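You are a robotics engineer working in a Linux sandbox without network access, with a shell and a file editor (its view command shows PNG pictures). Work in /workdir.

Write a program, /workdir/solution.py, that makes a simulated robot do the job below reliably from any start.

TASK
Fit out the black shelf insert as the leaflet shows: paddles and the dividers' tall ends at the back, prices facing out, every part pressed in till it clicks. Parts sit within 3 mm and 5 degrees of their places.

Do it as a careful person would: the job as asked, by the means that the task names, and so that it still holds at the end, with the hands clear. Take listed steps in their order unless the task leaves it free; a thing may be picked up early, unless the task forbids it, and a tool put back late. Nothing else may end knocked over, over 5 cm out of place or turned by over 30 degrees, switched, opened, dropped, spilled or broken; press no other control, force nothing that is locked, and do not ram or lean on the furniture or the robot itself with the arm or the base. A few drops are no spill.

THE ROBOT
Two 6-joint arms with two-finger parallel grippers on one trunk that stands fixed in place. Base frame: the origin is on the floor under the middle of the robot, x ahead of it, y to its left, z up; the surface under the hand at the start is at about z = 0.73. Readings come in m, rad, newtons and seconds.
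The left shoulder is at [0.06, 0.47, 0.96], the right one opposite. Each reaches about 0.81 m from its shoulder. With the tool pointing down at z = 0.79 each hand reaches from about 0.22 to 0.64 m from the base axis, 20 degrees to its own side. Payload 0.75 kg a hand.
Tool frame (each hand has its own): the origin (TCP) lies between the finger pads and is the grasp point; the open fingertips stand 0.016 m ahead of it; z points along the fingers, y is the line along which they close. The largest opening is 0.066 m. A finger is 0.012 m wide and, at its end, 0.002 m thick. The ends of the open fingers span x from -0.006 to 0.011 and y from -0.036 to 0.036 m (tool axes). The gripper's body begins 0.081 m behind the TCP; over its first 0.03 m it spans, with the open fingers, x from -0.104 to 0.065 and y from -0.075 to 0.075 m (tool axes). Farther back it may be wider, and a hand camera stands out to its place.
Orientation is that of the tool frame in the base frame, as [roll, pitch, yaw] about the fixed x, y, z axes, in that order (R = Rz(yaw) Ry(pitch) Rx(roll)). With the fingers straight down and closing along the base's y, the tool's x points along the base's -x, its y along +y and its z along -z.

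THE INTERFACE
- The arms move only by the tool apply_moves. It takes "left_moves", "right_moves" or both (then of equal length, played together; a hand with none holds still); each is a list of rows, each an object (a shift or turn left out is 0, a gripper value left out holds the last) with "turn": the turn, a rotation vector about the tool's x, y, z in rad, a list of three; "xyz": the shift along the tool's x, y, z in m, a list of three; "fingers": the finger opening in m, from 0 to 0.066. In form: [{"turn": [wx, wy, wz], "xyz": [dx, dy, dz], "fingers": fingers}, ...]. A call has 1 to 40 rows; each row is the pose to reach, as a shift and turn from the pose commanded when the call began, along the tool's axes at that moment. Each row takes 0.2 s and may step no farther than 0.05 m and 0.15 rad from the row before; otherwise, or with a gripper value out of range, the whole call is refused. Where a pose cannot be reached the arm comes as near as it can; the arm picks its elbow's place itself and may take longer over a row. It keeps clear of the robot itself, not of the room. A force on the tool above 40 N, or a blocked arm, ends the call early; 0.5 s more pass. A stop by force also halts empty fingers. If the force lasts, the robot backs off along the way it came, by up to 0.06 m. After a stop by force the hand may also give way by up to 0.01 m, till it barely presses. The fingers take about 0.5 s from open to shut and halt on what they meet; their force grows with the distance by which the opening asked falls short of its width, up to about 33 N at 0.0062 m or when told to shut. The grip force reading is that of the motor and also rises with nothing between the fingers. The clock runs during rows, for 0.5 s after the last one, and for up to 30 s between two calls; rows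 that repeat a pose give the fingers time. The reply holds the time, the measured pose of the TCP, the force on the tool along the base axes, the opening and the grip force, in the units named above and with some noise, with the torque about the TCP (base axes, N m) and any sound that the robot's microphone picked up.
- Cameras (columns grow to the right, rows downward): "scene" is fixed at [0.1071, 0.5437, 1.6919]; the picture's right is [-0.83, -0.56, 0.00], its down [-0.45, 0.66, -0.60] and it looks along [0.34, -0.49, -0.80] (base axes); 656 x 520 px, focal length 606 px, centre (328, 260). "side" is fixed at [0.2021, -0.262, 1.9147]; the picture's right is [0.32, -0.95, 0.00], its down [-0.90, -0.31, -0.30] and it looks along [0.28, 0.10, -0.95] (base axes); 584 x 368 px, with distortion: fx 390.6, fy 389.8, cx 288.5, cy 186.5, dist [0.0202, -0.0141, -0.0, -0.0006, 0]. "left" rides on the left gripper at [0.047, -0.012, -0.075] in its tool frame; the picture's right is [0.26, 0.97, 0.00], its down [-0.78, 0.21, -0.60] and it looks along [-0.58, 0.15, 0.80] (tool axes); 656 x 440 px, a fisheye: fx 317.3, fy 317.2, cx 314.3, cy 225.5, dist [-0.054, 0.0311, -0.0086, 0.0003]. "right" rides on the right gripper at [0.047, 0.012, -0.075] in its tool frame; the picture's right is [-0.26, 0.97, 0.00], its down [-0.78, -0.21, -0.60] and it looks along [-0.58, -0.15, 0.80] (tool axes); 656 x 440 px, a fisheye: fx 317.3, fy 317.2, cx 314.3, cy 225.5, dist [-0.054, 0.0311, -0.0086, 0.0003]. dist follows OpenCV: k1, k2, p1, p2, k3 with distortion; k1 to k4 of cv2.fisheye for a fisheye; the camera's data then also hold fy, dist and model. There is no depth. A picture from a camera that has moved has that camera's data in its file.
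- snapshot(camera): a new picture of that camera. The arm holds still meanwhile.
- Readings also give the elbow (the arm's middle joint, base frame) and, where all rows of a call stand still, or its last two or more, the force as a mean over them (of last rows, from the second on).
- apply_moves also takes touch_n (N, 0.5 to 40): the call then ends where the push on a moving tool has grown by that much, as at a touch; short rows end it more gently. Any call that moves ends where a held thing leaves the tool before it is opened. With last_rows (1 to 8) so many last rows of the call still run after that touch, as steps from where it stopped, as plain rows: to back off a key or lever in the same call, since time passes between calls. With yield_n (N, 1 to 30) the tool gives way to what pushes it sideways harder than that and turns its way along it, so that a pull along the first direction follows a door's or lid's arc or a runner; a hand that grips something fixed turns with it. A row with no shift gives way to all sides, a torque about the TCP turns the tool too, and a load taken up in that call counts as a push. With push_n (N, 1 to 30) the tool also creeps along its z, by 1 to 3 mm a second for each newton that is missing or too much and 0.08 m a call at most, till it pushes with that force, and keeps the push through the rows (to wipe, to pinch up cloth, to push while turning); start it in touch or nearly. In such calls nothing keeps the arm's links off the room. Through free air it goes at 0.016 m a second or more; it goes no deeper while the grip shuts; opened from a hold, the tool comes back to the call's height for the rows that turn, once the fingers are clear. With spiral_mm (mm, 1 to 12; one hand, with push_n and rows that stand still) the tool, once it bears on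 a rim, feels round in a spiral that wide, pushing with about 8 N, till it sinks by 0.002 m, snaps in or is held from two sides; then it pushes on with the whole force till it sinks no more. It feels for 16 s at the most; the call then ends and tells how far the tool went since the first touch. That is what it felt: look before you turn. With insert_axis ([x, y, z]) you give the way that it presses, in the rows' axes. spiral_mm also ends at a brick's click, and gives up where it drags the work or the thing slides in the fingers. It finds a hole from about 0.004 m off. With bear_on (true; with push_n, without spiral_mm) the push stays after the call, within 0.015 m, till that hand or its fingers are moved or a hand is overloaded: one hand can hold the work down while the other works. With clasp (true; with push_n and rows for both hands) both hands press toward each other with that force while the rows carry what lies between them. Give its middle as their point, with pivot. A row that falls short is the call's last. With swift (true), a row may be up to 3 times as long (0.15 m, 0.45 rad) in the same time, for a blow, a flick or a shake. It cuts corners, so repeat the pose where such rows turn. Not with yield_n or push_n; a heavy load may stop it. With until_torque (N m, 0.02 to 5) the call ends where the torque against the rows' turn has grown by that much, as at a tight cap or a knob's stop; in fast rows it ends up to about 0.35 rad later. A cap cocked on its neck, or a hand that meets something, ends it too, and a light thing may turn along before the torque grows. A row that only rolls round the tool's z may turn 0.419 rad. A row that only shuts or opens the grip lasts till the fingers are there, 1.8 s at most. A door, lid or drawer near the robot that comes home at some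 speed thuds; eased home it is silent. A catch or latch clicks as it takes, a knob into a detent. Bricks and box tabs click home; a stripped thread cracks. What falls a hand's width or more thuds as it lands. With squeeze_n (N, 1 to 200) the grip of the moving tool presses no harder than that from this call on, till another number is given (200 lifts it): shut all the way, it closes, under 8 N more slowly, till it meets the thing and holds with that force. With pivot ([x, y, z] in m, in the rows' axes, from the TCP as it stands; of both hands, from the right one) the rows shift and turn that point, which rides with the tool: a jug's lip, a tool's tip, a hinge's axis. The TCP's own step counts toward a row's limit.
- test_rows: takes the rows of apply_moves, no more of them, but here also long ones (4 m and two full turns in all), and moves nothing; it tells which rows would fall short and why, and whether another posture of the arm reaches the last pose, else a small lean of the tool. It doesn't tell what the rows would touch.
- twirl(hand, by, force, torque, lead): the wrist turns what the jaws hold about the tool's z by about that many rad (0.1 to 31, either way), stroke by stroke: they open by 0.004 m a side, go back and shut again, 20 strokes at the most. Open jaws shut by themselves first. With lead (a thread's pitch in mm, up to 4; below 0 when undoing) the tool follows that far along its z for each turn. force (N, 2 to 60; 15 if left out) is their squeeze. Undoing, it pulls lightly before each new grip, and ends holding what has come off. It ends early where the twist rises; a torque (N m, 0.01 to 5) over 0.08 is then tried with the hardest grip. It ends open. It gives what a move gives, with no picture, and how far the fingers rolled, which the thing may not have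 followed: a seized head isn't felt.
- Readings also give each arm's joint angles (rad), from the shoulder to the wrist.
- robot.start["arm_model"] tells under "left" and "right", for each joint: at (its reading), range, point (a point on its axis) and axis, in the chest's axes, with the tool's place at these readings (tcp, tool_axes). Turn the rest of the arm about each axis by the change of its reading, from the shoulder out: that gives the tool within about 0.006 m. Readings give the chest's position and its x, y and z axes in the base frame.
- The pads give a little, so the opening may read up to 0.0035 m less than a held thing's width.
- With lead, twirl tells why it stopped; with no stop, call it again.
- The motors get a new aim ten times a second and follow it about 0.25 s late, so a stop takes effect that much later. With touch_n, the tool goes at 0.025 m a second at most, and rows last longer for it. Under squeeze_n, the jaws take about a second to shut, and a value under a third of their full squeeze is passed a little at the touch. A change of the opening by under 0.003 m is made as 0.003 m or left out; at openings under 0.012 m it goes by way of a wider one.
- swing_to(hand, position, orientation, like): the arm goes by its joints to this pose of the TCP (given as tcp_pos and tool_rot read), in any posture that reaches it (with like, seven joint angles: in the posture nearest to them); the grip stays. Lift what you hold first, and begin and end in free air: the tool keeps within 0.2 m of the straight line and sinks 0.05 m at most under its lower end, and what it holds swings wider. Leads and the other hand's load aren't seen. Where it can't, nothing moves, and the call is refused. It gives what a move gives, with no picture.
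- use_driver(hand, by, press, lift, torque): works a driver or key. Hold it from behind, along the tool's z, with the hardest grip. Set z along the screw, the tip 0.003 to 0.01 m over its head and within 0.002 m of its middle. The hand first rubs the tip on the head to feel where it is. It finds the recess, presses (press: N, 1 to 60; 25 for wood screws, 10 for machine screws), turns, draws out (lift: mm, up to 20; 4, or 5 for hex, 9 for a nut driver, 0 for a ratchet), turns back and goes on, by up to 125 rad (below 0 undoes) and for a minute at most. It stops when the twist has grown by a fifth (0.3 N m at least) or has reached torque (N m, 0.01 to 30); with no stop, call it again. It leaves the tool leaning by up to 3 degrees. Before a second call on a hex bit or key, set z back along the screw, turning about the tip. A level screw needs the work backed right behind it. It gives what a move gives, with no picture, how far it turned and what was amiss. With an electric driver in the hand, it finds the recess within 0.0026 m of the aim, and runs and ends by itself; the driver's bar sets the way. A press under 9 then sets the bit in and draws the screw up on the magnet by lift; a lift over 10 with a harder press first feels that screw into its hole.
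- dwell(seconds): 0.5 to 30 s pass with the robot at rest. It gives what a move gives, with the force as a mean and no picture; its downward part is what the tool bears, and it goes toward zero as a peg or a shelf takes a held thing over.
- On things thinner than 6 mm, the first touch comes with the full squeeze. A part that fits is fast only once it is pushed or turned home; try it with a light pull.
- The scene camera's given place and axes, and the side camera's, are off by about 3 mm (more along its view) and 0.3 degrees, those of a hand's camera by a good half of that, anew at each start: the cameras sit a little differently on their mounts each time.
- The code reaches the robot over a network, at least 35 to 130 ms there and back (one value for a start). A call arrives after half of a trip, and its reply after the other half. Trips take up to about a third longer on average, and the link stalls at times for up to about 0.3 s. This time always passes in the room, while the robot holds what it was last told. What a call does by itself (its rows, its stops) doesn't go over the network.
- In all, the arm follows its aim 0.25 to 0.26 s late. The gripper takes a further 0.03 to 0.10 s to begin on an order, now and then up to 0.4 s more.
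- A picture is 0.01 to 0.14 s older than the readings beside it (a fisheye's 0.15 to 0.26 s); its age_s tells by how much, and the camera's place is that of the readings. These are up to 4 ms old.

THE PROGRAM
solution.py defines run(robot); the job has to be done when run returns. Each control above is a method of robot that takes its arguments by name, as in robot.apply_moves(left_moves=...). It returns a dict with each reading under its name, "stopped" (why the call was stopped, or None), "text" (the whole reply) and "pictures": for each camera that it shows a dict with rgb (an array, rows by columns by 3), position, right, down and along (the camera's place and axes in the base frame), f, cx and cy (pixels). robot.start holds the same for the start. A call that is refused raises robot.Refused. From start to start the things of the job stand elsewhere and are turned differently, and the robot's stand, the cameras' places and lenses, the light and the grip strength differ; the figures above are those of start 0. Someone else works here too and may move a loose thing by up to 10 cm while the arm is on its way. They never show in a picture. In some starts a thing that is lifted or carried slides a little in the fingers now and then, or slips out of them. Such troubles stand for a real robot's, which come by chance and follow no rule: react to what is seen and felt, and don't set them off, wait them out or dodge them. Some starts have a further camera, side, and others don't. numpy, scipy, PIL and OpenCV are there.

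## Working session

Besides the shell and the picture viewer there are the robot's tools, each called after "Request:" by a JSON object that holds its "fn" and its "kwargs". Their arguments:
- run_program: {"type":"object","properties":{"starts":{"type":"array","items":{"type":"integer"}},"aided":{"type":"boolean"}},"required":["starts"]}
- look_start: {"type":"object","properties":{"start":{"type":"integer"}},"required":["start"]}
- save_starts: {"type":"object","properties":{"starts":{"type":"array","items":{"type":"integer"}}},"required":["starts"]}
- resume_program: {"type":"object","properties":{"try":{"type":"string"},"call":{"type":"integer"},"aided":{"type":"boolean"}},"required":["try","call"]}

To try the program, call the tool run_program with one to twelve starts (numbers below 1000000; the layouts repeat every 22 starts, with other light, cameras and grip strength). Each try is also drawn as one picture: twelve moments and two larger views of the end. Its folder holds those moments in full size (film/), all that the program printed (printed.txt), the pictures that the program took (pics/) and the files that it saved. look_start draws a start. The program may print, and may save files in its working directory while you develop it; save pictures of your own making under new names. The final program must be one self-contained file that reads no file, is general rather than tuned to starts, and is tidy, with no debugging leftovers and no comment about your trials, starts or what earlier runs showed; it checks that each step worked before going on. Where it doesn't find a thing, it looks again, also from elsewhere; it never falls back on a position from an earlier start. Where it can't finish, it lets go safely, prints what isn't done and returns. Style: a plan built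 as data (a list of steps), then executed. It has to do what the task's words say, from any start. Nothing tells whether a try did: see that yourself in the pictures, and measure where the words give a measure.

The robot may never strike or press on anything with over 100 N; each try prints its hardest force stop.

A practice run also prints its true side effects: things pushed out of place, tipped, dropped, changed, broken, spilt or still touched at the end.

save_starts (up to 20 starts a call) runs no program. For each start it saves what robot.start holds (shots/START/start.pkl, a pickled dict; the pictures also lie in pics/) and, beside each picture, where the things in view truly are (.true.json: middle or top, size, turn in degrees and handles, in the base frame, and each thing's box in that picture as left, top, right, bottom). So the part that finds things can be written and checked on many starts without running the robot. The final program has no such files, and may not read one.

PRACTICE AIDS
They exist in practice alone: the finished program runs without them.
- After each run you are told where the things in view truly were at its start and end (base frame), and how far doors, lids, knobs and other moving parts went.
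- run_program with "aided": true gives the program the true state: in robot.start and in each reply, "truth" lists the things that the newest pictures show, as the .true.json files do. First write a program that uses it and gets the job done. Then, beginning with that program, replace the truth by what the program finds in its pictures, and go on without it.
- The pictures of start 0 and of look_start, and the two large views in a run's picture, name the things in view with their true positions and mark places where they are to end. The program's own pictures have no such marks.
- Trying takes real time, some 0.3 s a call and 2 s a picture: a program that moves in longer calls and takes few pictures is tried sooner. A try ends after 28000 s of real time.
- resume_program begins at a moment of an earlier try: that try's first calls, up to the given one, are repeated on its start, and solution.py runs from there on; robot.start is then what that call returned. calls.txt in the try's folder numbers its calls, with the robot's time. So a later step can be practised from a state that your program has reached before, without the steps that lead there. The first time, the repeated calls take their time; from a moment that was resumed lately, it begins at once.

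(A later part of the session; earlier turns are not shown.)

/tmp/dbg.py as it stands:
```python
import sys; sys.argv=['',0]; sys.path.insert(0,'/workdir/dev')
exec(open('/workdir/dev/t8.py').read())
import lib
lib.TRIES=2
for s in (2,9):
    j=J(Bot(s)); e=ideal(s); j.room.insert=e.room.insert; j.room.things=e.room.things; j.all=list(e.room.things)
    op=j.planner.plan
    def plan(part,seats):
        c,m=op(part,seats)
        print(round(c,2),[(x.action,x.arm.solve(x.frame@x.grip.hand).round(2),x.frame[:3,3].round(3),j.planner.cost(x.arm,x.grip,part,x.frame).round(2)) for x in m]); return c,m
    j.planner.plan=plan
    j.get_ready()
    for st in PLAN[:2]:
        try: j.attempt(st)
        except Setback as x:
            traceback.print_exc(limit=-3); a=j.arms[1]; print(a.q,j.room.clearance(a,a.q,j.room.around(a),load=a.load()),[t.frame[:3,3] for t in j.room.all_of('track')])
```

```bash
cd /workdir/dev/src; cat j_fit.py k_job.py; cd ..; cat dbg.py x5.py t8.py
```

```text
# ---------------------------------------------------------------- pressing in

PRESS_FORCES = (14, 22, 30)
HOVER = 0.012
SEATED_DOUBT = [0.03, 0.03, 0.03, 0.002, 0.002, 0.003]

# Where shut fingertips may bear on a part that stands or lies, each with the axis of the narrow edge there, if any.
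TOPS = {'track': [((-10, 0, 6), None), ((10, 0, 6), None)], 'divider': [((0, 0, 60), X), ((-15, 0, 60), X)],
        'stop': [((0, 0, 52), Y)], 'tag': [((0, 0, 38), Y)]}
FLANKS = {'track': [((44.5, 0, 26), Z), ((-40, 0, 3), X)], 'divider': [((0, 0, 25), None), ((-35, 0, 22), None), ((40, 0, 25), None)],
          'stop': [((0, 0, 22), None)], 'tag': [((0, 0, 19), None)]}


def seat_miss(part, seat):
    """How far the part's foot is beside its seat, and how high above it, at its worst corner."""
    foot = part.shape.corners[part.shape.corners[:, Z] < 1e-6]
    offsets = moved(inverse(seat) @ part.frame, foot) - foot
    return np.abs(offsets[:, :2]).max(), offsets[:, Z].max()


class Fitter(Hands):
    """The moves at the insert, and those made with shut fingertips."""

    def pinned_views(self, arms):
        views = [self.snap(arm, 1.5 * CAMERA_DOUBT) for arm in arms]
        for view in views:
            pin(view, self.room.insert, self.room.things)
        return views

    def fit(self, part, move):
        """Lowers the held part into its seat and presses it till it clicks, through the grip or else with the fingertips."""
        arm, seat, watcher = move.arm, move.frame, self.room.other(move.arm)
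        self.park(watcher)
        self.reach(arm, shift(0.03 * UP) @ seat @ inverse(arm.held.place))
        self.visit(watcher, outline(Thing(part.kind, shift(HOVER * UP) @ seat)), 0.19, self.pinned_views([arm]))
        self.measure_held(arm, self.pinned_views([watcher, arm]))
        clicks = self.clicks()
        for _ in range(4):
            self.lower(arm, seat)
            tips_clear = moved(inverse(seat) @ arm.tool(), hand_skin(arm.gap))[:, Z].min() > 0.007
            if seat_miss(part, seat)[1] < 0.0045 and tips_clear:
                self.press(arm, clicks)
            if self.clicks() > clicks:
                break
            self.measure_held(arm, self.pinned_views([watcher, arm]))
            beside, above = seat_miss(part, seat)
            trace('down', beside, above)
            if beside < 0.002 and above < 0.0048:
                break
            arm.slide(shift(0.012 * UP) @ arm.tool(), 0.03)
        else:
            raise Setback(f'the {part.kind} does not go into its seat')
        self.let_go(arm, NARROW_SPREAD)
        part.frame = seat
        self.check_seat(part, seat, self.pinned_views([watcher, arm]), self.clicks() > clicks)

    def clicks(self):
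        return sum(arm.clicks for arm in self.arms)

    def lower(self, arm, seat):
        """Lines the held part up just over the ribs, and lets it down."""
        part, bias = arm.held.part, np.zeros(3)

        def tool(height):
            return shift(height * UP + bias) @ seat @ inverse(arm.held.place)

        for attempt in range(4):
            arm.slide(tool(HOVER + 0.01))
            arm.slide(tool(HOVER - 0.002), 0.03)
            if attempt == 0:
                self.measure_held(arm, self.pinned_views([self.room.other(arm), arm]))
            trace('hover', seat_miss(part, seat), (part.frame - seat)[:3, 3])
            if seat_miss(part, seat)[0] < 0.0011:
                break
            bias = bias - 0.4 * (attempt > 0) * (part.frame - seat)[:3, 3] * [1, 1, 0]
        arm.slide(tool(-0.003), 0.02, free=False)
        trace('lowered', seat_miss(part, seat), (part.frame - seat)[:3, 3])

    def press(self, arm, clicks):
        """Presses ever harder till there is a click, then lets up."""
        for force in PRESS_FORCES:
            if self.clicks() == clicks:
                arm.press(force)
                trace('press %d' % force, arm)
        arm.relax()

    def check_seat(self, part, seat, views, clicked):
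        """Notes the part as seated if it has clicked and the pictures show it in its place."""
        before = part.frame
        shares = fit_in_views(part, views, self.room.things, seat, SEATED_DOUBT,
                              changes_about(seat, yaw=(4 * DEG, DEG), x=(0.006, 0.0015), y=(0.006, 0.0015), z=(0.006, 0.003)))
        trace('seat', part, views, before, self.room.things, shares)
        beside, above = seat_miss(part, seat)
        if not (shares > 0.3).any() and not clicked:
            raise Lost(part)
        part.seated = clicked and beside < 0.003 and above < 0.004
        if part.seated:
            part.frame = seat

    def touches(self, part, ways):
        """Arms and tool poses, best first, whose shut fingertips bear on the part and can move along these shifts."""
        room, found = self.room, []
        turns = np.array([rot(Z, azimuth * DEG) @ rot(X, lean * DEG) @ rot(Y, tip * DEG) @ DOWN
                          for azimuth in range(0, 360, 10) for lean in range(-48, 49, 8) for tip in range(-48, 49, 12)])
        for rank, (point, edge) in enumerate((TOPS if part.frame[Z, Z] > 0.7 else FLANKS)[part.kind]):
            above = moved(part.frame, np.array(point) * MM) + 0.1 * UP
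            top = above - part.cast(above, -UP[None])[0][0] * UP
            usable = turns if edge is None else turns[(np.abs(turns[:, Z, X]) < 0.1) & (np.abs(turns[:, :, X] @ part.frame[:3, edge]) < 0.8)]
            tips = hand_skin(0)[hand_skin(0)[:, Z] > FINGERTIP[Z] - 1e-4] @ np.swapaxes(usable, 1, 2)
            low = tips[..., Z] < tips[..., Z].min(1, keepdims=True) + 1e-4
            tools = pose(usable, top - (tips * low[..., None]).sum(1) / low.sum(1)[:, None])
            for arm in self.arms:
                qs = arm.solve(shift(np.array(ways))[:, None] @ tools)
                costs = strain(joint_room(qs).min(0) - 0.02) + 2 * (1 + tools[:, Z, Z]) + 0.4 * rank
                found += [(costs[i], arm, tools[i], qs[:, i]) for i in np.nonzero(np.isfinite(costs))[0]]
        others = [thing for thing in room.things if thing is not part]
        for _, arm, tool, qs in sorted(found, key=lambda option: option[0])[:300]:
            if (room.clearance(arm, qs, others, 0.0).min() > 0.002
                    and room.clearance(arm, arm.solve(shift(0.004 * UP) @ tool), [part], 0.0)[0] > 0.001):
                yield arm, tool

    def bring_fingertips(self, part, ways):
        """Brings a hand's shut fingertips over the part; returns the arm and the tool's pose on the part."""
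        for arm, tool in itertools.islice(self.touches(part, ways), 3):
            if self.travel(arm, arm.solve(shift(0.03 * UP) @ tool), 0.0):
                return arm, inverse(part.frame) @ tool
        raise Setback(f'no fingertip reaches the {part.kind}')

    def press_home(self, part, seat):
        """Presses a part that stands in its seat with the shut fingertips."""
        part.frame, clicks = seat, self.clicks()
        for arm in self.arms:
            if self.room.holder(part) is None and arm is not next(self.touches(part, [0.03 * UP, 0.002 * UP]), [None])[0]:
                self.park(arm)
        arm, hand = self.bring_fingertips(part, [0.03 * UP, 0.002 * UP])
        watcher = self.room.other(arm)
        self.visit(watcher, outline(part), 0.19)
        self.check_seat(part, seat, self.pinned_views([watcher]), False)
        if seat_miss(part, seat)[0] > 0.003:
            raise Setback(f'the {part.kind} is not in its seat')
        arm.slide(shift(0.012 * UP) @ seat @ hand)
        arm.slide(shift(-0.002 * UP) @ seat @ hand, 0.02, free=False)
        trace('poke', arm, seat @ hand)
        self.press(arm, clicks)
        arm.slide(shift(0.03 * UP) @ arm.tool(), 0.04)
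        self.check_seat(part, seat, self.pinned_views([watcher]), self.clicks() > clicks)
        if not part.seated:
            raise Setback(f'the {part.kind} has not clicked in')

    def drag(self, part):
        """Draws a part that no grip reaches toward the nearer shoulder and into the open, with the fingertips on top."""
        room = self.room
        others = [thing for thing in room.things if thing is not part]

        def gaps(way):
            points = outline(part) + np.linspace(0, 1, 6)[:, None, None] * way + 0.004 * UP
            inside = (points[..., :2] - room.insert.frame[:2, 3] - TABLE_EDGES[:, None, None]) * np.array([1, -1])[:, None, None, None]
            return np.min([thing.distance(points, 0.08).min(1) for thing in others] + [inside.min((0, 2, 3)) - 0.02], 0)

        def cost(way):
            reach = min(length((part.middle + way - arm.base[:3, 3])[:2]) for arm in self.arms)
            return 20 * max(reach - 0.55, 0) + 1.5 * np.exp(-gaps(way)[-1] / 0.03)

        ways = [rot(Z, turn * DEG)[:, X] * far for turn in range(0, 360, 20) for far in (0.04, 0.08)]
        ways = [way for way in ways if gaps(way).min() > min(gaps(way)[0], 0.005) - 0.002]
        for way in sorted(ways, key=cost)[:8]:
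            path = [0.03 * UP, 0 * UP, way / 2, way, way + 0.03 * UP]
            if next(self.touches(part, path), None):
                for arm in self.arms:
                    self.park(arm)
                arm, hand = self.bring_fingertips(part, path)
                tool = shift(-0.008 * UP) @ part.frame @ hand
                arm.slide(tool, 0.03, free=False)
                arm.slide(shift(way) @ tool, 0.03, free=False)
                trace('drag', arm, shift(way) @ tool)
                arm.slide(shift(0.04 * UP) @ arm.tool(), 0.04)
                part.frame = shift(way) @ part.frame
                raise Lost(part)
        raise Setback(f'the {part.kind} lies out of reach')
# ---------------------------------------------------------------- the job

Step = namedtuple('Step', 'kind x y')  # a part and its seat in the insert's frame, in mm

# The leaflet's order of kinds; within a kind, the seats that are hardest to reach come first.
PLAN = ([Step('track', 0, y) for y in (0, -70, 70)] + [Step('divider', 0, y) for y in (35, 105, -35, -105)]
        + [Step('stop', STOP_ROW, y) for y in (70, 0, -70)] + [Step('tag', TAG_ROW, y) for y in (-70, 0, 70)])
TRIES = 10


class Job(Fitter):
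    def __init__(self, robot):
        super().__init__(robot)
        self.tag_colours = {}

    def get_ready(self):
        """Finds the insert, calibrates the arms on it, finds the parts and reads the leaflet."""
        self.find_insert()
        views = self.calibrate()
        views += self.take_stock(earlier=views)
        self.read_leaflet(views)

    def read_leaflet(self, views):
        room = self.room
        for arm in self.arms[::-1] * 2:
            for leaflet in room.all_of('leaflet'):
                order = read_tag_order(leaflet, best_views(leaflet, views, room.things, 5), room.things)
                if order:
                    self.tag_colours = dict(zip(LANES, order))
                    return
        raise Setback('the leaflet cannot be read')

    def seats(self, step):
        turns = (0, np.pi) if step.kind == 'stop' else (0,)
        return [self.room.insert.frame @ pose(rot(Z, turn), [step.x * MM, step.y * MM, 0]) for turn in turns]

    def candidates(self, step):
        colour = self.tag_colours[step.y] if step.kind == 'tag' else None
        parts = [part for part in self.room.all_of(step.kind) if not part.seated and part.colour == colour]
        return [part for part in parts if self.room.holder(part)] or parts

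    def attempt(self, step):
        """One try at a step, from whatever state the last one left."""
        seats = self.seats(step)
        if not self.candidates(step):
            self.take_stock()
        if not self.candidates(step):
            raise Setback(f'no {step.kind} is to be seen')
        placed = [(part, seat) for part in self.candidates(step) for seat in seats
                  if not self.room.holder(part) and np.less(seat_miss(part, seat), (0.002, 0.005)).all()]
        if placed:
            return self.press_home(*placed[0])
        (cost, moves), part = min(((self.planner.plan(part, seats), part) for part in self.candidates(step)),
                                  key=lambda option: option[0][0])
        trace('plan', step, cost, [(m.action, m.arm.name, round(m.grip.width * 1e3)) for m in moves])
        if not moves:
            self.drag(part)
        for move in moves:
            trace('move', move.action)
            getattr(self, move.action)(part, move)
        if not part.seated:
            self.press_home(part, moves[-1].frame)

    def recover(self, setback):
        """Frees the hands from what they touch, and looks for a part that has gone astray."""
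        lost = setback.part if isinstance(setback, Lost) and not self.room.holder(setback.part) else None
        for arm in self.arms:
            if arm.held and not arm.gap > max(arm.held.grip.width - 0.004, 0.0008):
                lost, arm.held = arm.held.part, None
        for arm in self.arms:
            if self.room.clearance(arm, arm.q, self.room.around(arm), load=arm.load())[0] < 0.01:
                if not arm.held:
                    arm.grip(opening(arm.gap, 0.012))
                arm.slide(backed_off(arm.tool(), APPROACH, bool(self.room.other(arm).held)), 0.04)
            if arm.astray:
                arm.swing(arm.q)
        if lost:
            centre, count = lost.middle, len(self.room.all_of(lost.kind))
            for arm in self.arms:
                self.park(arm)
            self.room.things.remove(lost)
            self.take_stock(centre, 0.17)
            if len(self.room.all_of(lost.kind)) < count:
                self.take_stock()

    def persist(self, action, *arguments):
        """Tries an action again and again, recovering in between; tells whether it worked."""
        setback = None
        for _ in range(TRIES):
            try:
                if setback:
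                    self.recover(setback)
                action(*arguments)
                return True
            except (Setback, self.robot.Refused) as trouble:
                print(f'Setback: {trouble}')
                setback = trouble
        return False

    def carry_out(self, plan):
        """Returns the steps that are not done."""
        if not self.persist(self.get_ready):
            return plan
        for i, step in enumerate(plan):
            if not self.persist(self.attempt, step):
                return plan[i:]
        for arm in self.arms:
            self.park(arm)
        return []


def run(robot):
    left = Job(robot).carry_out(PLAN)
    for step in left:
        print(f'Not done: the {step.kind} at {step.y} mm from the middle')
    if not left:
        print('All parts have clicked into their seats.')
import pickle,time,base64,re
np.set_printoptions(precision=3,suppress=True,linewidth=200)
def pack(v): return dict({k:x for k,x in v.__dict__.items() if k not in('image','fields','rgb','sight')},jpg=cv2.imencode('.png',v.rgb)[1],sight16=cv2.imencode('.png',(v.sight*1e4).astype(np.uint16))[1])
def mm(x): return (np.asarray(x)*1e3).round(1)
LOG=[]; SPY=[]
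class Spy:
    def __init__(s,r): s.r=r; s.start=r.start; s.Refused=r.Refused; s.n=0; s.loud=False; s.clock=0; SPY.append(s)
    def __getattr__(s,k):
        def f(**a):
            rep=getattr(s.r,k)(**a); s.n+=1; s.clock=rep.get('clock',s.clock)
            extra=[l for l in rep['text'].splitlines() if not re.match(r'(left_|right_|clock|chest|\w+ joints allow)',l)]
            if k!='snapshot' and (s.loud or rep.get('stopped') or 'sound' in rep['text']): print('   >',s.n,k,extra,[x for x in rep if not re.match('left|right|chest|clock|text|pictures|stopped|truth',x)])
            return rep
        return f
def show(arm,tag,want=None):
    print(tag,arm.name[0],'gap',mm(arm.gap),'F',arm.force,('pos',mm(arm.tool()[:3,3])) if want is None else 'err %s %s'%(mm(arm.tool()[:3,3]-want[:3,3]),mm(to_twist(inverse(want)@arm.tool())[:3])))
def trace(tag,*a):
    if isinstance(a[0],Arm): show(a[0],' '+tag,*a[1:])
    elif isinstance(a[0],Thing):
        part,views,before,others,shares=a
        print('  #%d'%len(LOG),tag,part.kind,mm(to_twist(inverse(before)@part.frame)),shares.round(2))
        LOG.append(dict(tag=tag,kind=part.kind,frame=part.frame,before=before,views=[pack(v) for v in views],others=[(t.kind,t.frame) for t in others if t is not part and t.kind in SHAPES],call=SPY[0].n))
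    elif tag=='stock':
        print('  #%d'%len(LOG),tag,' '.join('%s%s(%.3f,%.3f,%.3f t%d)'%(t.colour or '',t.kind[:3],*t.middle,np.degrees(np.arccos(min(t.frame[2,2],1)))) for t in a[0][2:] if not t.seated))
        LOG.append(dict(tag=tag,things=[(t.kind,t.frame,t.colour,t.seated) for t in a[0]],views=[pack(v) for v in a[1]],call=SPY[0].n))
    elif tag in('plan','move'):
        print('==' if tag=='plan' else '-',*a,'call',SPY[0].n,'t',SPY[0].clock,'cpu %d'%time.process_time())
        if tag=='plan' and JOB: checkpoint()
    else: print(' ',tag,*[mm(x) for x in a])
JOB=[]; CHECK={}
def checkpoint():
    e=JOB[0]; T=e.room.things
    CHECK[SPY[0].n]=pickle.dumps(dict(things=[(t.kind,t.frame,t.colour,t.seated) for t in T],tags=e.tag_colours,
        arms=[dict({k:v for k,v in a.__dict__.items() if k not in('robot','lag','held')},lag=a.lag.__dict__,held=a.held and (T.index(a.held.part),tuple(a.held.grip),a.held.place)) for a in e.arms]))
def save():
    pickle.dump(LOG,open('log.pkl','wb'))
    if JOB: pickle.dump(dict(check=CHECK,lenses=[{k:v for k,v in l.__dict__.items() if k not in('image','fields')} for l in JOB[0].lenses.values()]),open('check.pkl','wb'))
def revive(e,run,call):
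    C=pickle.load(open(f'/workdir/runs/{run}/check.pkl','rb')); d=pickle.loads(C['check'][call]); T=[]
    for k,f,c,s in d['things']: t=Thing(k,f); t.colour,t.seated=c,s; T.append(t)
    e.room.things=T; e.room.insert=T[0]; e.tag_colours=d['tags']
    for a,k,l in zip(e.arms,d['arms'],C['lenses']):
        a.lag.__dict__.update(k.pop('lag')); h=k.pop('held'); a.__dict__.update(k); a.held=h and Held(T[h[0]],Grip(*h[1]),h[2])
        v=View.__new__(View); v.__dict__.update(l); e.lenses[a]=v
def run(robot):
    robot=Spy(robot); e=Job(robot); JOB.append(e)
    try: print('LEFT',e.carry_out(PLAN),robot.clock,time.process_time())
    finally: save()
from fake import *
import lib,sys,traceback
class Bot(Ideal):
    def __init__(s,n): super().__init__(n); s.gap={'left':.066,'right':.066}; s.width=0; s.snaps=0
    def reply(s):
        r=super().reply()
        for h in s.gap: r[h+'_finger_gap']=s.gap[h]
        return r
    def apply_moves(s,**k):
        for h in s.gap:
            for m in k.get(h+'_moves',[]):
                if 'fingers' in m: s.gap[h]=max(m['fingers'],s.width)
        return super().apply_moves(**k)
class J(Job):
    def refit(s,p,v): p.frame=s.planner.grounded(p)
    def measure_held(s,*a): pass
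    def snap(s,arm,*a):
        s.robot.snaps+=1
        return super().snap(arm,*a)
    def pinned_views(s,arms): return [s.snap(a) for a in arms]
    def close_on(s,arm,part,grip,in_air=False):
        s.robot.width=grip.width; super().close_on(arm,part,grip,in_air); s.robot.width=0
    def press(s,arm,c): arm.clicks+=(not arm.held or not POKE)
    def check_seat(s,part,seat,views,clicked): part.frame=seat; part.seated=clicked
    def take_stock(s,*a,**k): s.room.things+=[t for t in s.all if t not in s.room.things]
    def get_ready(s):
        for arm in s.arms: arm.swing(s.room.home(arm)); arm.lag.weights*=0; arm.lag.spread*=0
        for arm in s.arms: s.lenses[arm]=s.snap(arm)
        s.tag_colours=dict(zip(LANES,PAINTS['tag']))
out=[]
def tr(tag,*a):
    if tag=='plan': out.append('%s:%s'%(a[0].kind[:2],''.join({'take':n[0].upper()+str(w),'put':'_','hold_out':'^','take_over':n[0].upper()+str(w),'fit':''}[m] for m,n,w in a[2]) or 'DRAG'))
lib.trace=tr
POKE=int(sys.argv[1])//100; seed=int(sys.argv[1])%100; P=None
for s in map(int,sys.argv[2:]):
    j=J(Bot(s)); e=ideal(s,seed*100); j.room.insert=e.room.insert; j.room.things=e.room.things; j.all=list(e.room.things); t=time.time(); out.clear()
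    if P: 
        for k in PARTS: pass
    try: left=j.carry_out(PLAN)
    except Exception: traceback.print_exc(); left='crash'
    print(s,'LEFT',len(left),'%ds calls %d rows %d snaps %d'%(time.time()-t,j.robot.calls,j.robot.rows,j.robot.snaps),' '.join(out),flush=True)
```

```bash
cd /workdir/dev; cat mk.py fake.py v.py ed.py; python3 mk.py dbg.py x5.py
```

```text
import glob,sys,os
os.chdir('/workdir/dev')
parts=[open(f).read().strip('\n') for f in sorted(glob.glob('src/*.py'))]
src='\n\n\n'.join(parts)+'\n'
open('lib.py','w').write(src)
for f in sys.argv[1:]: src+='\n\n'+open(f).read()
open('/workdir/solution.py','w').write(src)
print(len(src.splitlines()),'lines')
from lib import *
import u
class Still:
    """robot stub that only serves the start pictures"""
    class Refused(Exception): pass
    def __init__(s,n): s.start=u.start(n)
    def snapshot(s,camera): return s.start
    def swing_to(s,**k): return s.start
def overlay(view,things,scale=2,g=0.8,others=(),mask=True):
    rgb=u.gam(view.rgb,g)
    if mask: rgb=np.where((view.sight<1)[...,None],(rgb*0.7+[0,0,60]).astype(np.uint8),rgb)
    im=cv2.resize(rgb,None,fx=scale,fy=scale,interpolation=cv2.INTER_CUBIC)
    for t in things:
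        for p in view.edges(t,others,2000).pixels:
            x,y=np.round((p+0.5)*scale-0.5).astype(int); im[y:y+(2 if scale>1 else 1),x:x+(2 if scale>1 else 1)]=(255,0,0)
    return im
class Ideal(Still):
    """stub whose arms follow the rows exactly"""
    def __init__(s,n):
        s.start=u.start(n); s.calls=0; s.rows=0
        s.P={h:pose(Rotation.from_euler('xyz',s.start[h+'_tool_rot']).as_matrix(),s.start[h+'_tcp_pos']) for h in('left','right')}
        s.C={h:inverse(s.P[h])@picture_frame(s.start['pictures'][h]) for h in s.P}
    def reply(s):
        r=dict(s.start,stopped=None)
        for h,P in s.P.items(): r[h+'_tcp_pos']=P[:3,3]; r[h+'_tool_rot']=Rotation.from_matrix(P[:3,:3]).as_euler('xyz')
        return r
    def swing_to(s,hand,position,orientation,like): s.P[hand]=pose(Rotation.from_euler('xyz',orientation).as_matrix(),position); return s.reply()
    def apply_moves(s,**k):
        for h in s.P:
            if h+'_moves' in k:
                F=np.array([np.eye(4)]+[from_twist(m['turn']+m['xyz']) for m in k[h+'_moves']]); d,a=apart(F[:-1],F[1:]); assert d.max()<.05 and a.max()<.15,(d,a)
                s.P[h]=s.P[h]@F[-1]; s.calls+=1; s.rows+=len(F)
        return s.reply()
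    def snapshot(s,camera):
        p=dict(s.start['pictures'][camera])
        if camera in s.P: C=s.P[camera]@s.C[camera]; p.update(position=C[:3,3],right=C[:3,0],down=C[:3,1],along=C[:3,2])
        return dict(pictures={camera:p})
import pickle,glob,time
np.set_printoptions(precision=3,suppress=True,linewidth=200)
def unpack(d):
    v=View.__new__(View); v.__dict__.update(d); v.image=cv2.GaussianBlur(16*np.sqrt(v.rgb.astype(np.float32)),(0,0),0.7); v.fields={}; return v
def load(s,run='011'):
    d=pickle.load(open(f'/workdir/runs/{run}_start{s}/log.pkl','rb')); e=Eyes(Ideal(s))
    for a,k,l in zip(e.arms,d['arms'],d['lenses']): a.__dict__.update(k); e.lenses[a]=unpack(l)
    e.room.insert=Thing('insert',d['insert']); e.room.things=[e.room.insert]
    return e,{k:list(map(unpack,d[k])) for k in('cal','fixed','survey')}
def crop(view,things,size=300,others=(),scale=2,mask=False):
    im=overlay(view,things,scale,others=others,mask=mask); c=view.project(things[0].middle)*scale
    x=int(np.clip(c[0]-size/2,0,im.shape[1]-size)); y=int(np.clip(c[1]-size/2,0,im.shape[0]-size)); return im[y:y+size,x:x+size].copy()
NAME={'pusher track':'track','shelf divider':'divider','front stop':'stop','tag rack':'rack'}
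def compare(s,things):
    tr=[t for t in u.truth(s)]
    for t in things:
        c=min(tr,key=lambda k:length(np.array(k['centre'])-t.middle)); tilt=np.degrees(np.arccos(t.frame[2,2]))
        print(' ',t.kind,NAME.get(c['name'],c['name']),((t.middle-c['centre'])*1e3).round(1),round(tilt),c['tilt'],getattr(t,'share',0),t.colour or '')
def seat(ins,x,y,turn=0): return ins.frame@pose(rot(Z,turn),[x*MM,y*MM,0])
def true_things(tr,rng=None,table=.73):
    out=[]
    for c in tr:
        k=NAME.get(c['name'],'tag' if 'lane tag' in c['name'] else None)
        if not k: continue
        r=RESTS[k][0 if c['tilt']<45 else 1+(rng.integers(2) if rng else 0)]
        y=-r[:3,Y]; 
        if abs(y[2])>.5: yaw=(c['yaw']+90)*DEG-np.arctan2(r[1,0],r[0,0])
        else: yaw=c['yaw']*DEG-np.arctan2(y[1],y[0])
        t=Thing(k,pose(rot(Z,yaw),c['centre'][:2]+[table+(.008 if k=='tag' else 0)])@r)
        if k=='tag': t.colour=c['name'].split()[0]
        out.append(t)
    return out
def ideal(s,seed=0):
    e=Eyes(Ideal(s)); room=e.room; room.insert=Thing('insert',shift([.591,-.02,.752]))
    room.things=[room.insert,Thing('brackets',room.insert.frame),Thing('leaflet',shift([.735,-.02,.73]))]+true_things(u.truth(s),np.random.default_rng(s+seed))
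    return e
def unpack2(d):
    d=dict(d); d['rgb']=cv2.imdecode(d.pop('jpg'),cv2.IMREAD_UNCHANGED); d['sight']=cv2.imdecode(d.pop('sight16'),cv2.IMREAD_UNCHANGED).astype(np.float32)/1e4
    return unpack(d)
def log(run):
    L=pickle.load(open(f'/workdir/runs/{run}/log.pkl','rb')); return L
def entry(x):
    return Thing(x['kind'],x['frame']),[unpack2(v) for v in x['views']],[Thing(k,f) for k,f in x['others']]
from fake import *
import sys
L=log(sys.argv[1]); ims=[]; size=int(sys.argv[2]); sc=float(sys.argv[3])
for a in sys.argv[4:]:
    raw=a.endswith('r'); i=int(a.rstrip('r')); t,vs,oth=entry(L[i])
    for v in vs[-3:]:
        im=overlay(v,[] if raw else [t],sc,g=.65,others=oth,mask=False); c=v.project(t.middle)*sc; h=min(size*3//4,im.shape[0])
        x=int(np.clip(c[0]-size/2,0,max(im.shape[1]-size,0))); y=int(np.clip(c[1]-h/2,0,im.shape[0]-h)); ims.append(u.label(im[y:y+h,x:x+size].copy(),f"{i} {L[i]['tag']}"))
u.save('a',u.grid(ims,max(1,1400//size)))
def sub(p,*pairs):
    p='/workdir/dev/src/'+p; s=open(p).read()
    for a,b in pairs:
        assert a in s,(p,a)
        s=s.replace(a,b)
    open(p,'w').write(s)
def cut(p,a,b,new):
    p='/workdir/dev/src/'+p; s=open(p).read(); i=s.index(a); j=s.index(b,i) if b else len(s); open(p,'w').write(s[:i]+new+s[j:])
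2034 lines
```

Request:
{"fn": "run_program", "kwargs": {"starts": [1,5,11,16]}}

```text
start 1: the program ran to its end; ended at 1839 s after 765 calls; force stops 0; side effects: none; picture: runs/015_start1/film.png
truly, at the start (base frame, m): pusher track middle [0.539, -0.216, 0.759], turned -88.0 degrees; pusher track middle [0.562, -0.338, 0.75], turned -88.0 degrees; pusher track middle [0.377, -0.449, 0.75], turned 169.0 degrees; shelf divider middle [0.64, 0.167, 0.738], turned -119.0 degrees; shelf divider middle [0.59, 0.25, 0.76], turned -90.0 degrees; shelf divider middle [0.553, 0.307, 0.76], turned -99.0 degrees; shelf divider middle [0.612, 0.441, 0.736], turned -151.0 degrees; front stop middle [0.423, 0.039, 0.736], turned 90.0 degrees; front stop middle [0.637, -0.423, 0.736], turned 55.0 degrees; front stop middle [0.43, -0.291, 0.736], turned -66.0 degrees; red lane tag middle [0.432, 0.18, 0.757], turned -92.0 degrees; yellow lane tag middle [0.439, 0.356, 0.757], turned -92.0 degrees; green lane tag middle [0.435, 0.268, 0.757], turned -92.0 degrees; tag rack middle [0.435, 0.268, 0.739], turned -92.0 degrees
truly, at the end (base frame, m): pusher track middle [0.59, -0.02, 0.781], turned -90.0 degrees; pusher track middle [0.59, -0.09, 0.781], turned -90.0 degrees; pusher track middle [0.59, 0.05, 0.781], turned -90.0 degrees; shelf divider middle [0.59, -0.125, 0.782], turned -90.0 degrees; shelf divider middle [0.59, 0.015, 0.782], turned -90.0 degrees; shelf divider middle [0.59, 0.085, 0.782], turned -90.0 degrees; shelf divider middle [0.59, -0.055, 0.782], turned -90.0 degrees; front stop middle [0.499, 0.05, 0.778], turned 89.0 degrees; front stop middle [0.5, -0.09, 0.778], turned 90.0 degrees; front stop middle [0.5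, -0.02, 0.778], turned 90.0 degrees; red lane tag middle [0.469, 0.05, 0.771], turned -90.0 degrees; yellow lane tag middle [0.469, -0.02, 0.771], turned -90.0 degrees; green lane tag middle [0.469, -0.09, 0.771], turned -90.0 degrees; tag rack middle [0.434, 0.268, 0.739], turned -92.0 degrees; gold bottle cap middle [0.485, 0.77, 0.872], turned -102.0 degrees; gold-capped tea bottle middle [0.485, 0.77, 0.803], turned -102.0 degrees
ag [-2.1 -7.5  0.6  0.2 -0.6 -0.2] [0.82]
- take call 680 t 1672.6 cpu 167
  #121 refit tag [ 5.3  0.2  4.6 -0.1  1.4 -0.5] [0.91]
  #122 refit tag [ 2.7 -1.1 -1.4  0.4  0.4 -0.3] [0.91 0.8 ]
 close r gap 22.6 F [-1.9 -2.7 -1.5] err [-1.4  0.3  1.7] [ 0.4 -0.9 -0. ]
 shut r gap 5.8 F [0.1 0.4 0.6] err [-1.3  0.3  1.8] [ 2.  -1.  -0.9]
  #123 held tag [-6.3 -4.7 -0.4  0.5 -0.2  0.5] [0.8]
- fit call 690 t 1695.2 cpu 168
  #124 held tag [ 4.7 -0.9  7.6 -0.5 -0.4  0.3] [0.79 0.77]
  #125 held tag [-14.   -0.3  -2.6   0.2  -0.8   0.3] [0.84 0.77]
  hover [2.3 9.4] [-2.2 -2.2  8.7]
  hover [ 1.6 10.2] [-1.5 -0.4 10.2]
  hover [1.3 8.3] [-1.3 -1.3  8.2]
  hover [ 1.3 12.4] [ 0.5  1.3 12.4]
  lowered [0.5 0.9] [ 0.4 -0.   0.8]
  #126 seat tag [ 3.4  4.2  1.8 -0.1  0.2  0.4] [0.72 0.74]
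== Step(kind='tag', x=-121, y=0) 1.157246855719613 [('take', 'left', 7), ('fit', 'left', 7)] call 711 t 1729.8 cpu 170
- take call 711 t 1729.8 cpu 170
  #127 refit tag [-19.2  -6.6  18.9  -2.3  -0.8  -0.6] [0.87]
  #128 refit tag [ 15.7  -6.6 -18.5   1.6   1.1   1.2] [0.85 0.86]
 close l gap 22.9 F [ 5.5 -0.2 -3.7] err [-0.8  0.3 -0.3] [-2.7 -3.1  1.7]
 shut l gap 5.8 F [ 1.2 -0.5  0.1] err [-0.8  0.2 -0.2] [-2.7 -3.1  1.7]
  #129 held tag [-5.1  1.7  2.  -0.4 -0.   0.8] [0.83]
- fit call 721 t 1754.6 cpu 171
  #130 held tag [ 4.1 -1.2  1.2  0.3  0.  -0.8] [0.75 0.86]
  #131 held tag [ 0.8  0.6  0.1 -0.   0.1  0. ] [0.79 0.78]
  hover [ 0.4 10.9] [-0.2 -0.4 10.9]
  lowered [0.5 1.2] [ 0.3 -0.5  1.1]
 press 14 l gap 5.8 F [ 8.9 -7.5 17.2] ('pos', array([470.6,   1.7, 788.3]))
  #132 seat tag [  3.8 -11.9  -0.1   0.5   0.2   0.9] [0.86 0.83]
== Step(kind='tag', x=-121, y=70) 0.6155507538598466 [('take', 'left', 7), ('fit', 'left', 7)] call 737 t 1781.0 cpu 174
- take call 737 t 1781.0 cpu 174
  #133 refit tag [-1.9  8.6 10.6 -2.3  0.4 -0.3] [0.79]
  #134 refit tag [-0.7  1.   0.1  0.9 -0.3  0.2] [0.79 0.78]
 close l gap 23.0 F [ 0.5  0.2 -0.3] err [0.8 0.6 0.6] [ 1.1 -0.5  1.6]
 shut l gap 5.8 F [ 2.2 -0.1  0.7] err [0.8 0.7 0.6] [ 1.1 -0.5  1.6]
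  #135 held tag [ 9.1  8.  -4.9 -0.7  0.5  0.7] [0.86]
- fit call 747 t 1804.5 cpu 175
  #136 held tag [ 3.4 -4.1  2.9  0.3  0.4  0. ] [0.83 0.83]
  #137 held tag [-8.  -2.1  2.9 -0.1 -0.3 -0.1] [0.82 0.78]
  hover [ 0.8 10.4] [-0.8  0.2 10.1]
  lowered [0.2 2.2] [0.2 0.2 2.1]
 press 14 l gap 5.8 F [ 5.9 -3.8 15.6] ('pos', array([470.9,  71.5, 788.7]))
  #138 seat tag [-3.  -2.6  1.6  0.1 -0.1  0.1] [0.75 0.86]
LEFT [] 1838.8 177.126675996

start 5: the program ran to its end; ended at 2310 s after 968 calls; force stops 0; side effects: none; picture: runs/015_start5/film.png
truly, at the start (base frame, m): pusher track middle [0.624, -0.22, 0.75], turned 129.0 degrees; pusher track middle [0.658, -0.475, 0.75], turned -44.0 degrees; pusher track middle [0.438, -0.493, 0.75], turned -89.0 degrees; shelf divider middle [0.575, 0.156, 0.76], turned -89.0 degrees; shelf divider middle [0.663, 0.249, 0.736], turned -87.0 degrees; shelf divider middle [0.643, 0.334, 0.736], turned 89.0 degrees; shelf divider middle [0.544, 0.439, 0.736], turned -88.0 degrees; front stop middle [0.388, -0.368, 0.736], turned -14.0 degrees; front stop middle [0.502, -0.395, 0.736], turned -140.0 degrees; front stop middle [0.423, -0.204, 0.736], turned -172.0 degrees; red lane tag middle [0.435, 0.173, 0.757], turned -93.0 degrees; yellow lane tag middle [0.443, 0.349, 0.757], turned -93.0 degrees; green lane tag middle [0.439, 0.261, 0.757], turned -93.0 degrees; tag rack middle [0.439, 0.261, 0.739], turned -93.0 degrees
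truly, at the end (base frame, m): pusher track middle [0.59, -0.02, 0.781], turned -90.0 degrees; pusher track middle [0.59, 0.05, 0.781], turned -90.0 degrees; pusher track middle [0.59, -0.09, 0.781], turned -90.0 degrees; shelf divider middle [0.59, 0.015, 0.782], turned -90.0 degrees; shelf divider middle [0.59, -0.125, 0.782], turned -90.0 degrees; shelf divider middle [0.59, 0.085, 0.782], turned -90.0 degrees; shelf divider middle [0.59, -0.055, 0.782], turned -90.0 degrees; front stop middle [0.5, -0.09, 0.778], turned 90.0 degrees; front stop middle [0.499, -0.02, 0.778], turned 90.0 degrees; front stop middle [0.5, 0.05, 0.778], turned 90.0 degrees; red lane tag middle [0.469, 0.05, 0.771], turned -90.0 degrees; yellow lane tag middle [0.469, -0.02, 0.771], turned -90.0 degrees; green lane tag middle [0.469, -0.09, 0.771], turned -90.0 degrees; tag rack middle [0.437, 0.262, 0.739], turned -93.0 degrees; gold-capped tea bottle middle [0.485, 0.77, 0.803], turned -102.0 degrees
truly, parts that move: red gift box right inner wall turns from 90 (shut) to 0 (open) degrees: 0 at the start, 0 to 0 on the way, 0 at the end
1.1] [-3.  -7.2 -0.8]
  #161 refit tag [-5.2 -1.2 -7.8 -0.9 -0.4 -1.6] [0.76]
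- take call 882 t 2123.6 cpu 208
  #162 refit tag [13.9  0.1 -0.4 -0.8  2.7 -0.4] [0.91]
  #163 refit tag [-1.7 -4.  -0.4  0.3 -0.6  0.1] [0.9  0.86]
 close r gap 23.0 F [ 1.2  1.  -1.1] err [-0.6 -0.2  0.3] [-4.7  0.5 -2.1]
 shut r gap 5.8 F [-1.8 -2.3 -0.2] err [-0.3 -0.   0.5] [-4.3 -0.7 -4. ]
  #164 held tag [-10.   -8.1  -4.    0.4  -0.6   0.4] [0.76]
- fit call 892 t 2144.8 cpu 209
  #165 held tag [-0.6  2.8  7.3 -0.2 -0.5  0.3] [0.77 0.76]
  #166 held tag [-1.5 -1.6 -3.9  0.3 -0.3  0.5] [0.83 0.77]
  hover [ 0.8 11.5] [-0.7  0.2 11.4]
  lowered [1.1 1.6] [1.  0.  1.4]
 press 14 r gap 5.8 F [ 8.7  6.7 18.9] ('pos', array([ 460.3, -105.6,  790.1]))
  #167 seat tag [ 1.7  4.6  0.  -0.1  0.1  0.3] [0.83 0.84]
== Step(kind='tag', x=-121, y=0) 1.1121275676878462 [('take', 'left', 7), ('fit', 'left', 7)] call 909 t 2174.0 cpu 212
- take call 909 t 2174.0 cpu 212
  #168 refit tag [ 1.5 10.3 -6.2 -1.4  1.  -1. ] [0.83]
  #169 refit tag [ 4.3  0.1  5.1 -0.4  0.6  0.8] [0.8  0.87]
 close l gap 22.7 F [ 3.5  0.6 -2.5] err [-0.7 -0.2  0.6] [-4.1 -2.6 -0.8]
 shut l gap 5.8 F [ 3.2 -1.3  0.3] err [-0.2 -0.6  0.9] [-1.1  1.5  5. ]
  #170 held tag [-9.2 -5.6  1.9 -0.2  0.   0.8] [0.8]
- fit call 921 t 2207.9 cpu 213
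  #171 held tag [ 5.6  2.7 -4.4 -0.2 -0.4 -0.4] [0.88 0.86]
  #172 held tag [-0.5 -1.9 -1.1  0.  -0.4 -0.6] [0.88 0.86]
  hover [1.1 9.9] [-1.  -0.4  9.8]
  lowered [0.9 1.5] [ 0.4 -0.9  1.4]
 press 14 l gap 5.8 F [-10.6   9.2  14.2] ('pos', array([461.1,   4.5, 788.7]))
  #173 seat tag [-1.9 -4.3 -3.6  0.2 -0.1  0.4] [0.86 0.88]
== Step(kind='tag', x=-121, y=70) 0.6181890102963741 [('take', 'left', 7), ('fit', 'left', 7)] call 938 t 2240.2 cpu 216
- take call 938 t 2240.2 cpu 216
  #174 refit tag [-13.3  19.4  -0.6  -2.7   0.4   0.2] [0.86]
  #175 refit tag [18.7 10.7 -1.1  0.3 -0.1  0.9] [0.86 0.8 ]
 close l gap 23.2 F [-0.3  0.1 -1.6] err [0.1 0.5 0. ] [-0.2 -0.1 -5.8]
 shut l gap 5.8 F [ 1.   0.5 -0.2] err [0.2 0.3 0.1] [-0.2 -0.1 -5.8]
  #176 held tag [-0.8  8.  -9.6  0.1 -1.3  0.2] [0.74]
- fit call 950 t 2272.7 cpu 217
  #177 held tag [-7.5 -6.2  3.7 -0.1  0.8 -0.1] [0.83 0.77]
  #178 held tag [-2.8  3.8 -0.3 -0.5 -0.4 -0.6] [0.81 0.75]
  hover [0.7 9.6] [-0.5 -0.7  9.6]
  lowered [1.1 1.9] [ 0.4 -1.1  1.8]
 press 14 l gap 5.8 F [ 5.7 -3.9 15.8] ('pos', array([460.8,  67.1, 791.5]))
  #179 seat tag [-2.2  9.7  0.6 -0.  -0.3  0.5] [0.59 0.81]
LEFT [] 2310.0 219.619249107

start 11: the program ran to its end; ended at 1937 s after 797 calls; force stops 0; side effects: none; picture: runs/015_start11/film.png
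truly, at the start (base frame, m): pusher track middle [0.379, -0.29, 0.75], turned -64.0 degrees; pusher track middle [0.39, -0.129, 0.75], turned 152.0 degrees; pusher track middle [0.632, -0.503, 0.75], turned 64.0 degrees; shelf divider middle [0.509, 0.227, 0.736], turned -15.0 degrees; shelf divider middle [0.68, 0.249, 0.76], turned 95.0 degrees; shelf divider middle [0.632, 0.313, 0.736], turned 95.0 degrees; shelf divider middle [0.61, 0.452, 0.736], turned 24.0 degrees; front stop middle [0.379, -0.456, 0.736], turned 37.0 degrees; front stop middle [0.538, -0.296, 0.736], turned -59.0 degrees; front stop middle [0.643, -0.324, 0.736], turned -153.0 degrees; red lane tag middle [0.402, 0.23, 0.757], turned -94.0 degrees; yellow lane tag middle [0.415, 0.405, 0.757], turned -94.0 degrees; green lane tag middle [0.409, 0.317, 0.757], turned -94.0 degrees; tag rack middle [0.409, 0.317, 0.739], turned -94.0 degrees
truly, at the end (base frame, m): pusher track middle [0.59, -0.02, 0.781], turned -90.0 degrees; pusher track middle [0.59, -0.09, 0.781], turned -90.0 degrees; pusher track middle [0.59, 0.05, 0.781], turned -90.0 degrees; shelf divider middle [0.59, 0.085, 0.782], turned -90.0 degrees; shelf divider middle [0.59, 0.015, 0.782], turned -90.0 degrees; shelf divider middle [0.59, -0.125, 0.782], turned -90.0 degrees; shelf divider middle [0.59, -0.055, 0.782], turned -90.0 degrees; front stop middle [0.5, -0.02, 0.778], turned 90.0 degrees; front stop middle [0.499, 0.05, 0.778], turned 90.0 degrees; front stop middle [0.5, -0.09, 0.778], turned 91.0 degrees; red lane tag middle [0.469, 0.05, 0.771], turned -90.0 degrees; yellow lane tag middle [0.469, -0.02, 0.771], turned -90.0 degrees; green lane tag middle [0.469, -0.09, 0.771], turned -90.0 degrees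; tag rack middle [0.405, 0.318, 0.739], turned -94.0 degrees; gold bottle cap middle [0.485, 0.77, 0.872], turned -102.0 degrees; gold-capped tea bottle middle [0.485, 0.77, 0.803], turned -102.0 degrees
#133 refit tag [  2.1 -12.2   0.9   0.2  -0.   -0.5] [0.77]
- take call 713 t 1761.5 cpu 173
  #134 refit tag [ 9.7 10.3  0.2 -1.4  0.8 -1.2] [0.89]
  #135 refit tag [-0.3 -5.8  0.6  0.3  0.2 -0.2] [0.89 0.86]
 close r gap 23.1 F [-1.2 -2.1 -2.1] err [-0.6 -0.5 -0.8] [ 1.3  3.5 -1.2]
 shut r gap 5.9 F [ 1.7  0.9 -0.2] err [-1.1  0.  -0.5] [-3.7  2.4 -3.1]
  #136 held tag [-0.  -3.8 -5.3  0.3  0.4  0.3] [0.78]
- fit call 723 t 1784.1 cpu 174
  #137 held tag [-11.1  -6.4   5.1  -0.4  -1.5   1.7] [0.77 0.74]
  #138 held tag [ 0.7  5.1 -0.4  0.1  0.1 -0.3] [0.87 0.72]
  hover [ 0.9 10.7] [-0.9 -0.3 10.7]
  lowered [0.6 1.8] [0.5 0.6 1.6]
 press 14 r gap 5.9 F [ 7.1  4.4 17.5] ('pos', array([ 469.6, -116.5,  788.4]))
  #139 seat tag [-3.5  3.6  1.3 -0.1 -0.2  0.2] [0.8  0.73]
== Step(kind='tag', x=-121, y=0) 1.1758649670854466 [('take', 'left', 7), ('fit', 'left', 7)] call 740 t 1812.9 cpu 177
- take call 740 t 1812.9 cpu 177
  #140 refit tag [-10.1 -62.8  -3.2   0.3  -0.8   1.4] [0.85]
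  #141 refit tag [10.7 50.3  1.4 -2.2  1.8  0.6] [0.84 0.87]
 close l gap 22.8 F [-0.5 -1.2 -2.2] err [-0.2  0.9 -0.4] [-1.1  0.   0.2]
 shut l gap 5.9 F [ 3.2 -0.3 -0.1] err [-0.1  0.8 -0.2] [-0.1  1.9  1.9]
  #142 held tag [-3.  -5.7  2.5 -0.3  0.6  0.4] [0.84]
- fit call 751 t 1844.9 cpu 178
  #143 held tag [ 4.7  2.6 -2.7 -0.7 -0.7 -0.6] [0.85 0.85]
  #144 held tag [-3.3  1.1 -0.2  0.1 -0.1 -0.2] [0.89 0.81]
  hover [ 0.3 11. ] [-0.3 -0.1 10.9]
  lowered [0.5 1.1] [ 0.2 -0.5  1. ]
 press 14 l gap 5.9 F [ 3.7 -4.4 16.5] ('pos', array([472.5,  -3.5, 789. ]))
  #145 seat tag [ 6.4 -0.4  1.7  0.   0.2  0.5] [0.86 0.87]
== Step(kind='tag', x=-121, y=70) 0.6176308340320285 [('take', 'left', 7), ('fit', 'left', 7)] call 767 t 1872.6 cpu 181
- take call 767 t 1872.6 cpu 181
  #146 refit tag [-11.8  -5.2  17.7  -2.8   1.2   0.8] [0.84]
  #147 refit tag [ 14.    6.6 -12.6  -1.4   0.6   0.6] [0.84 0.84]
 close l gap 23.4 F [ 2.4 -1.8 -2.4] err [ 0.2  0.2 -0.1] [-0.5  1.4  1.9]
 shut l gap 5.9 F [-1.4 -0.3  0.6] err [ 0.1  0.4 -0. ] [-2.2  0.4  3.8]
  #148 held tag [-1.6 -2.3  2.7 -0.4 -0.3 -0.3] [0.85]
- fit call 777 t 1896.6 cpu 182
  #149 held tag [-3.2  2.3 -7.1 -0.3 -1.  -0.8] [0.86 0.86]
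  #150 held tag [ 2.7 -4.   3.2  0.2  0.   0.4] [0.88 0.82]
  hover [ 0.7 10.8] [ 0.5  0.1 10.7]
  lowered [0.6 1.7] [ 0.6 -0.3  1.5]
 press 14 l gap 5.9 F [ 8.5 -6.3 18.2] ('pos', array([473.8,  67. , 789.9]))
  #151 seat tag [ 2.4  0.1  0.7  0.1 -0.   0.3] [0.83 0.87]
LEFT [] 1936.7 184.3985276

start 16: the program ran to its end; ended at 1924 s after 813 calls; force stops 1, the hardest at 40 N; side effects: none; picture: runs/015_start16/film.png
truly, at the start (base frame, m): pusher track middle [0.605, -0.25, 0.759], turned -90.0 degrees; pusher track middle [0.67, -0.309, 0.75], turned 86.0 degrees; pusher track middle [0.378, -0.121, 0.75], turned 46.0 degrees; shelf divider middle [0.625, 0.149, 0.74], turned -108.0 degrees; shelf divider middle [0.579, 0.238, 0.76], turned -87.0 degrees; shelf divider middle [0.668, 0.299, 0.76], turned -89.0 degrees; shelf divider middle [0.613, 0.388, 0.736], turned -64.0 degrees; front stop middle [0.549, -0.201, 0.738], turned 11.0 degrees; front stop middle [0.631, -0.53, 0.736], turned -79.0 degrees; front stop middle [0.479, -0.377, 0.736], turned 91.0 degrees; red lane tag middle [0.437, 0.206, 0.757], turned -95.0 degrees; yellow lane tag middle [0.452, 0.381, 0.757], turned -95.0 degrees; green lane tag middle [0.445, 0.294, 0.757], turned -95.0 degrees; tag rack middle [0.445, 0.294, 0.739], turned -95.0 degrees
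truly, at the end (base frame, m): pusher track middle [0.59, -0.02, 0.781], turned -90.0 degrees; pusher track middle [0.59, 0.05, 0.781], turned -90.0 degrees; pusher track middle [0.59, -0.09, 0.781], turned -90.0 degrees; shelf divider middle [0.59, -0.125, 0.782], turned -90.0 degrees; shelf divider middle [0.59, 0.015, 0.782], turned -90.0 degrees; shelf divider middle [0.59, 0.085, 0.782], turned -90.0 degrees; shelf divider middle [0.59, -0.055, 0.782], turned -90.0 degrees; front stop middle [0.499, 0.05, 0.778], turned 90.0 degrees; front stop middle [0.5, -0.09, 0.778], turned 90.0 degrees; front stop middle [0.499, -0.02, 0.778], turned 90.0 degrees; red lane tag middle [0.469, 0.05, 0.771], turned -90.0 degrees; yellow lane tag middle [0.469, -0.02, 0.771], turned -90.0 degrees; green lane tag middle [0.469, -0.09, 0.771], turned -90.0 degrees; tag rack middle [0.443, 0.294, 0.739], turned -95.0 degrees; gold bottle cap middle [0.485, 0.77, 0.872], turned -102.0 degrees; gold-capped tea bottle middle [0.485, 0.77, 0.803], turned -102.0 degrees
4 -2.3] [-0.6 -2.  -1. ]
  #133 refit tag [ 2.6 -2.5 -3.7  0.   0.7  1.4] [0.71]
- take call 726 t 1750.0 cpu 176
  #134 refit tag [ 4.5 -2.7  3.6  0.   0.8  1. ] [0.88]
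  #135 refit tag [-0.  -0.4 -0.1  0.1 -0.  -0.3] [0.88 0.88]
 close r gap 23.3 F [ 3.9  8.1 -1.8] err [-1.6 -0.5  0. ] [-5.   1.9 -2.3]
 shut r gap 5.9 F [2.3 5.3 0.2] err [-1.6 -0.6  0.1] [-5.   1.9 -2.3]
  #136 held tag [ 5.5  1.5  1.8 -0.4  1.2  0.6] [0.76]
- fit call 736 t 1772.2 cpu 177
  #137 held tag [-14.   -9.3   6.8   0.3  -1.8   0.5] [0.8  0.73]
  #138 held tag [ -2.2  -1.7 -11.8  -0.    0.2   0.3] [0.8 0.7]
  hover [2.4 9.1] [-2.1 -1.1  8.9]
  hover [ 0.2 10.8] [-0.   0.2 10.7]
  lowered [0.5 1.5] [-0.3  0.5  1.4]
  #139 seat tag [ 4.6  2.7  7.3 -0.1  0.1  0.5] [0.7  0.85]
== Step(kind='tag', x=-121, y=0) 1.19120964269363 [('take', 'left', 7), ('fit', 'left', 7)] call 754 t 1802.3 cpu 179
- take call 754 t 1802.3 cpu 179
  #140 refit tag [15.  16.5  1.1  1.5  0.7 -1. ] [0.79]
  #141 refit tag [-0.7  6.1 -0.2 -1.  -0.6  2.3] [0.77 0.86]
 close l gap 23.3 F [ 0.2  0.  -1. ] err [-0.8  0.   0.3] [-1.9  1.1  0.4]
 shut l gap 5.9 F [ 1.6  0.2 -0.1] err [-0.6  0.   0.4] [0.1 1.1 0.4]
  #142 held tag [-10.  -12.2  -0.9   0.5  -0.    1.8] [0.81]
- fit call 765 t 1831.8 cpu 180
  #143 held tag [ 3.3  4.3  0.2 -0.  -0.3 -1.5] [0.85 0.86]
  #144 held tag [ 2.5 -0.6 -1.   0.3  0.2 -0. ] [0.88 0.82]
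  hover [2.6 8.5] [-2.4  0.8  8.2]
  hover [ 0.6 10.5] [-0.5  0.2 10.5]
  lowered [0.9 1.7] [0.8 0.  1.7]
 press 14 l gap 5.9 F [-6.2  3.6 12.9] ('pos', array([473.9,  -0.5, 789.4]))
  #145 seat tag [6.7 1.5 2.9 0.1 0.4 0.6] [0.87 0.87]
== Step(kind='tag', x=-121, y=70) 0.6119408856395996 [('take', 'left', 7), ('fit', 'left', 7)] call 783 t 1862.1 cpu 183
- take call 783 t 1862.1 cpu 183
  #146 refit tag [ 3.6  1.2 -5.7  0.8 -1.1  2.1] [0.76]
  #147 refit tag [ 5.1  9.9  3.3 -0.6  0.7 -0.5] [0.75 0.82]
 close l gap 23.3 F [-2.1  0.7 -2.3] err [-2.5  1.7 -1.6] [-9.9 -1.7 -0.3]
 shut l gap 5.9 F [ 4.6 -2.   0.7] err [-1.2  1.  -1.2] [-4.7  0.3  1.6]
  #148 held tag [ 14.7 -12.6  -2.5   0.4   1.   -0.3] [0.85]
- fit call 793 t 1883.0 cpu 183
  #149 held tag [-18.1   6.4  -0.7   0.2  -0.9  -0.5] [0.87 0.79]
  #150 held tag [-2.3 -2.7 -0.7  0.1 -0.3 -0.1] [0.87 0.76]
  hover [1.  9.1] [-0.9  1.1  9. ]
  lowered [0.7 1.3] [ 0.6 -0.5  1.3]
 press 14 l gap 5.9 F [ 0.6 -1.2 16.9] ('pos', array([474.4,  70.5, 788.2]))
  #151 seat tag [-0.2  3.5  2.1 -0.  -0.   0.4] [0.87 0.85]
LEFT [] 1924.1 186.13853845
```

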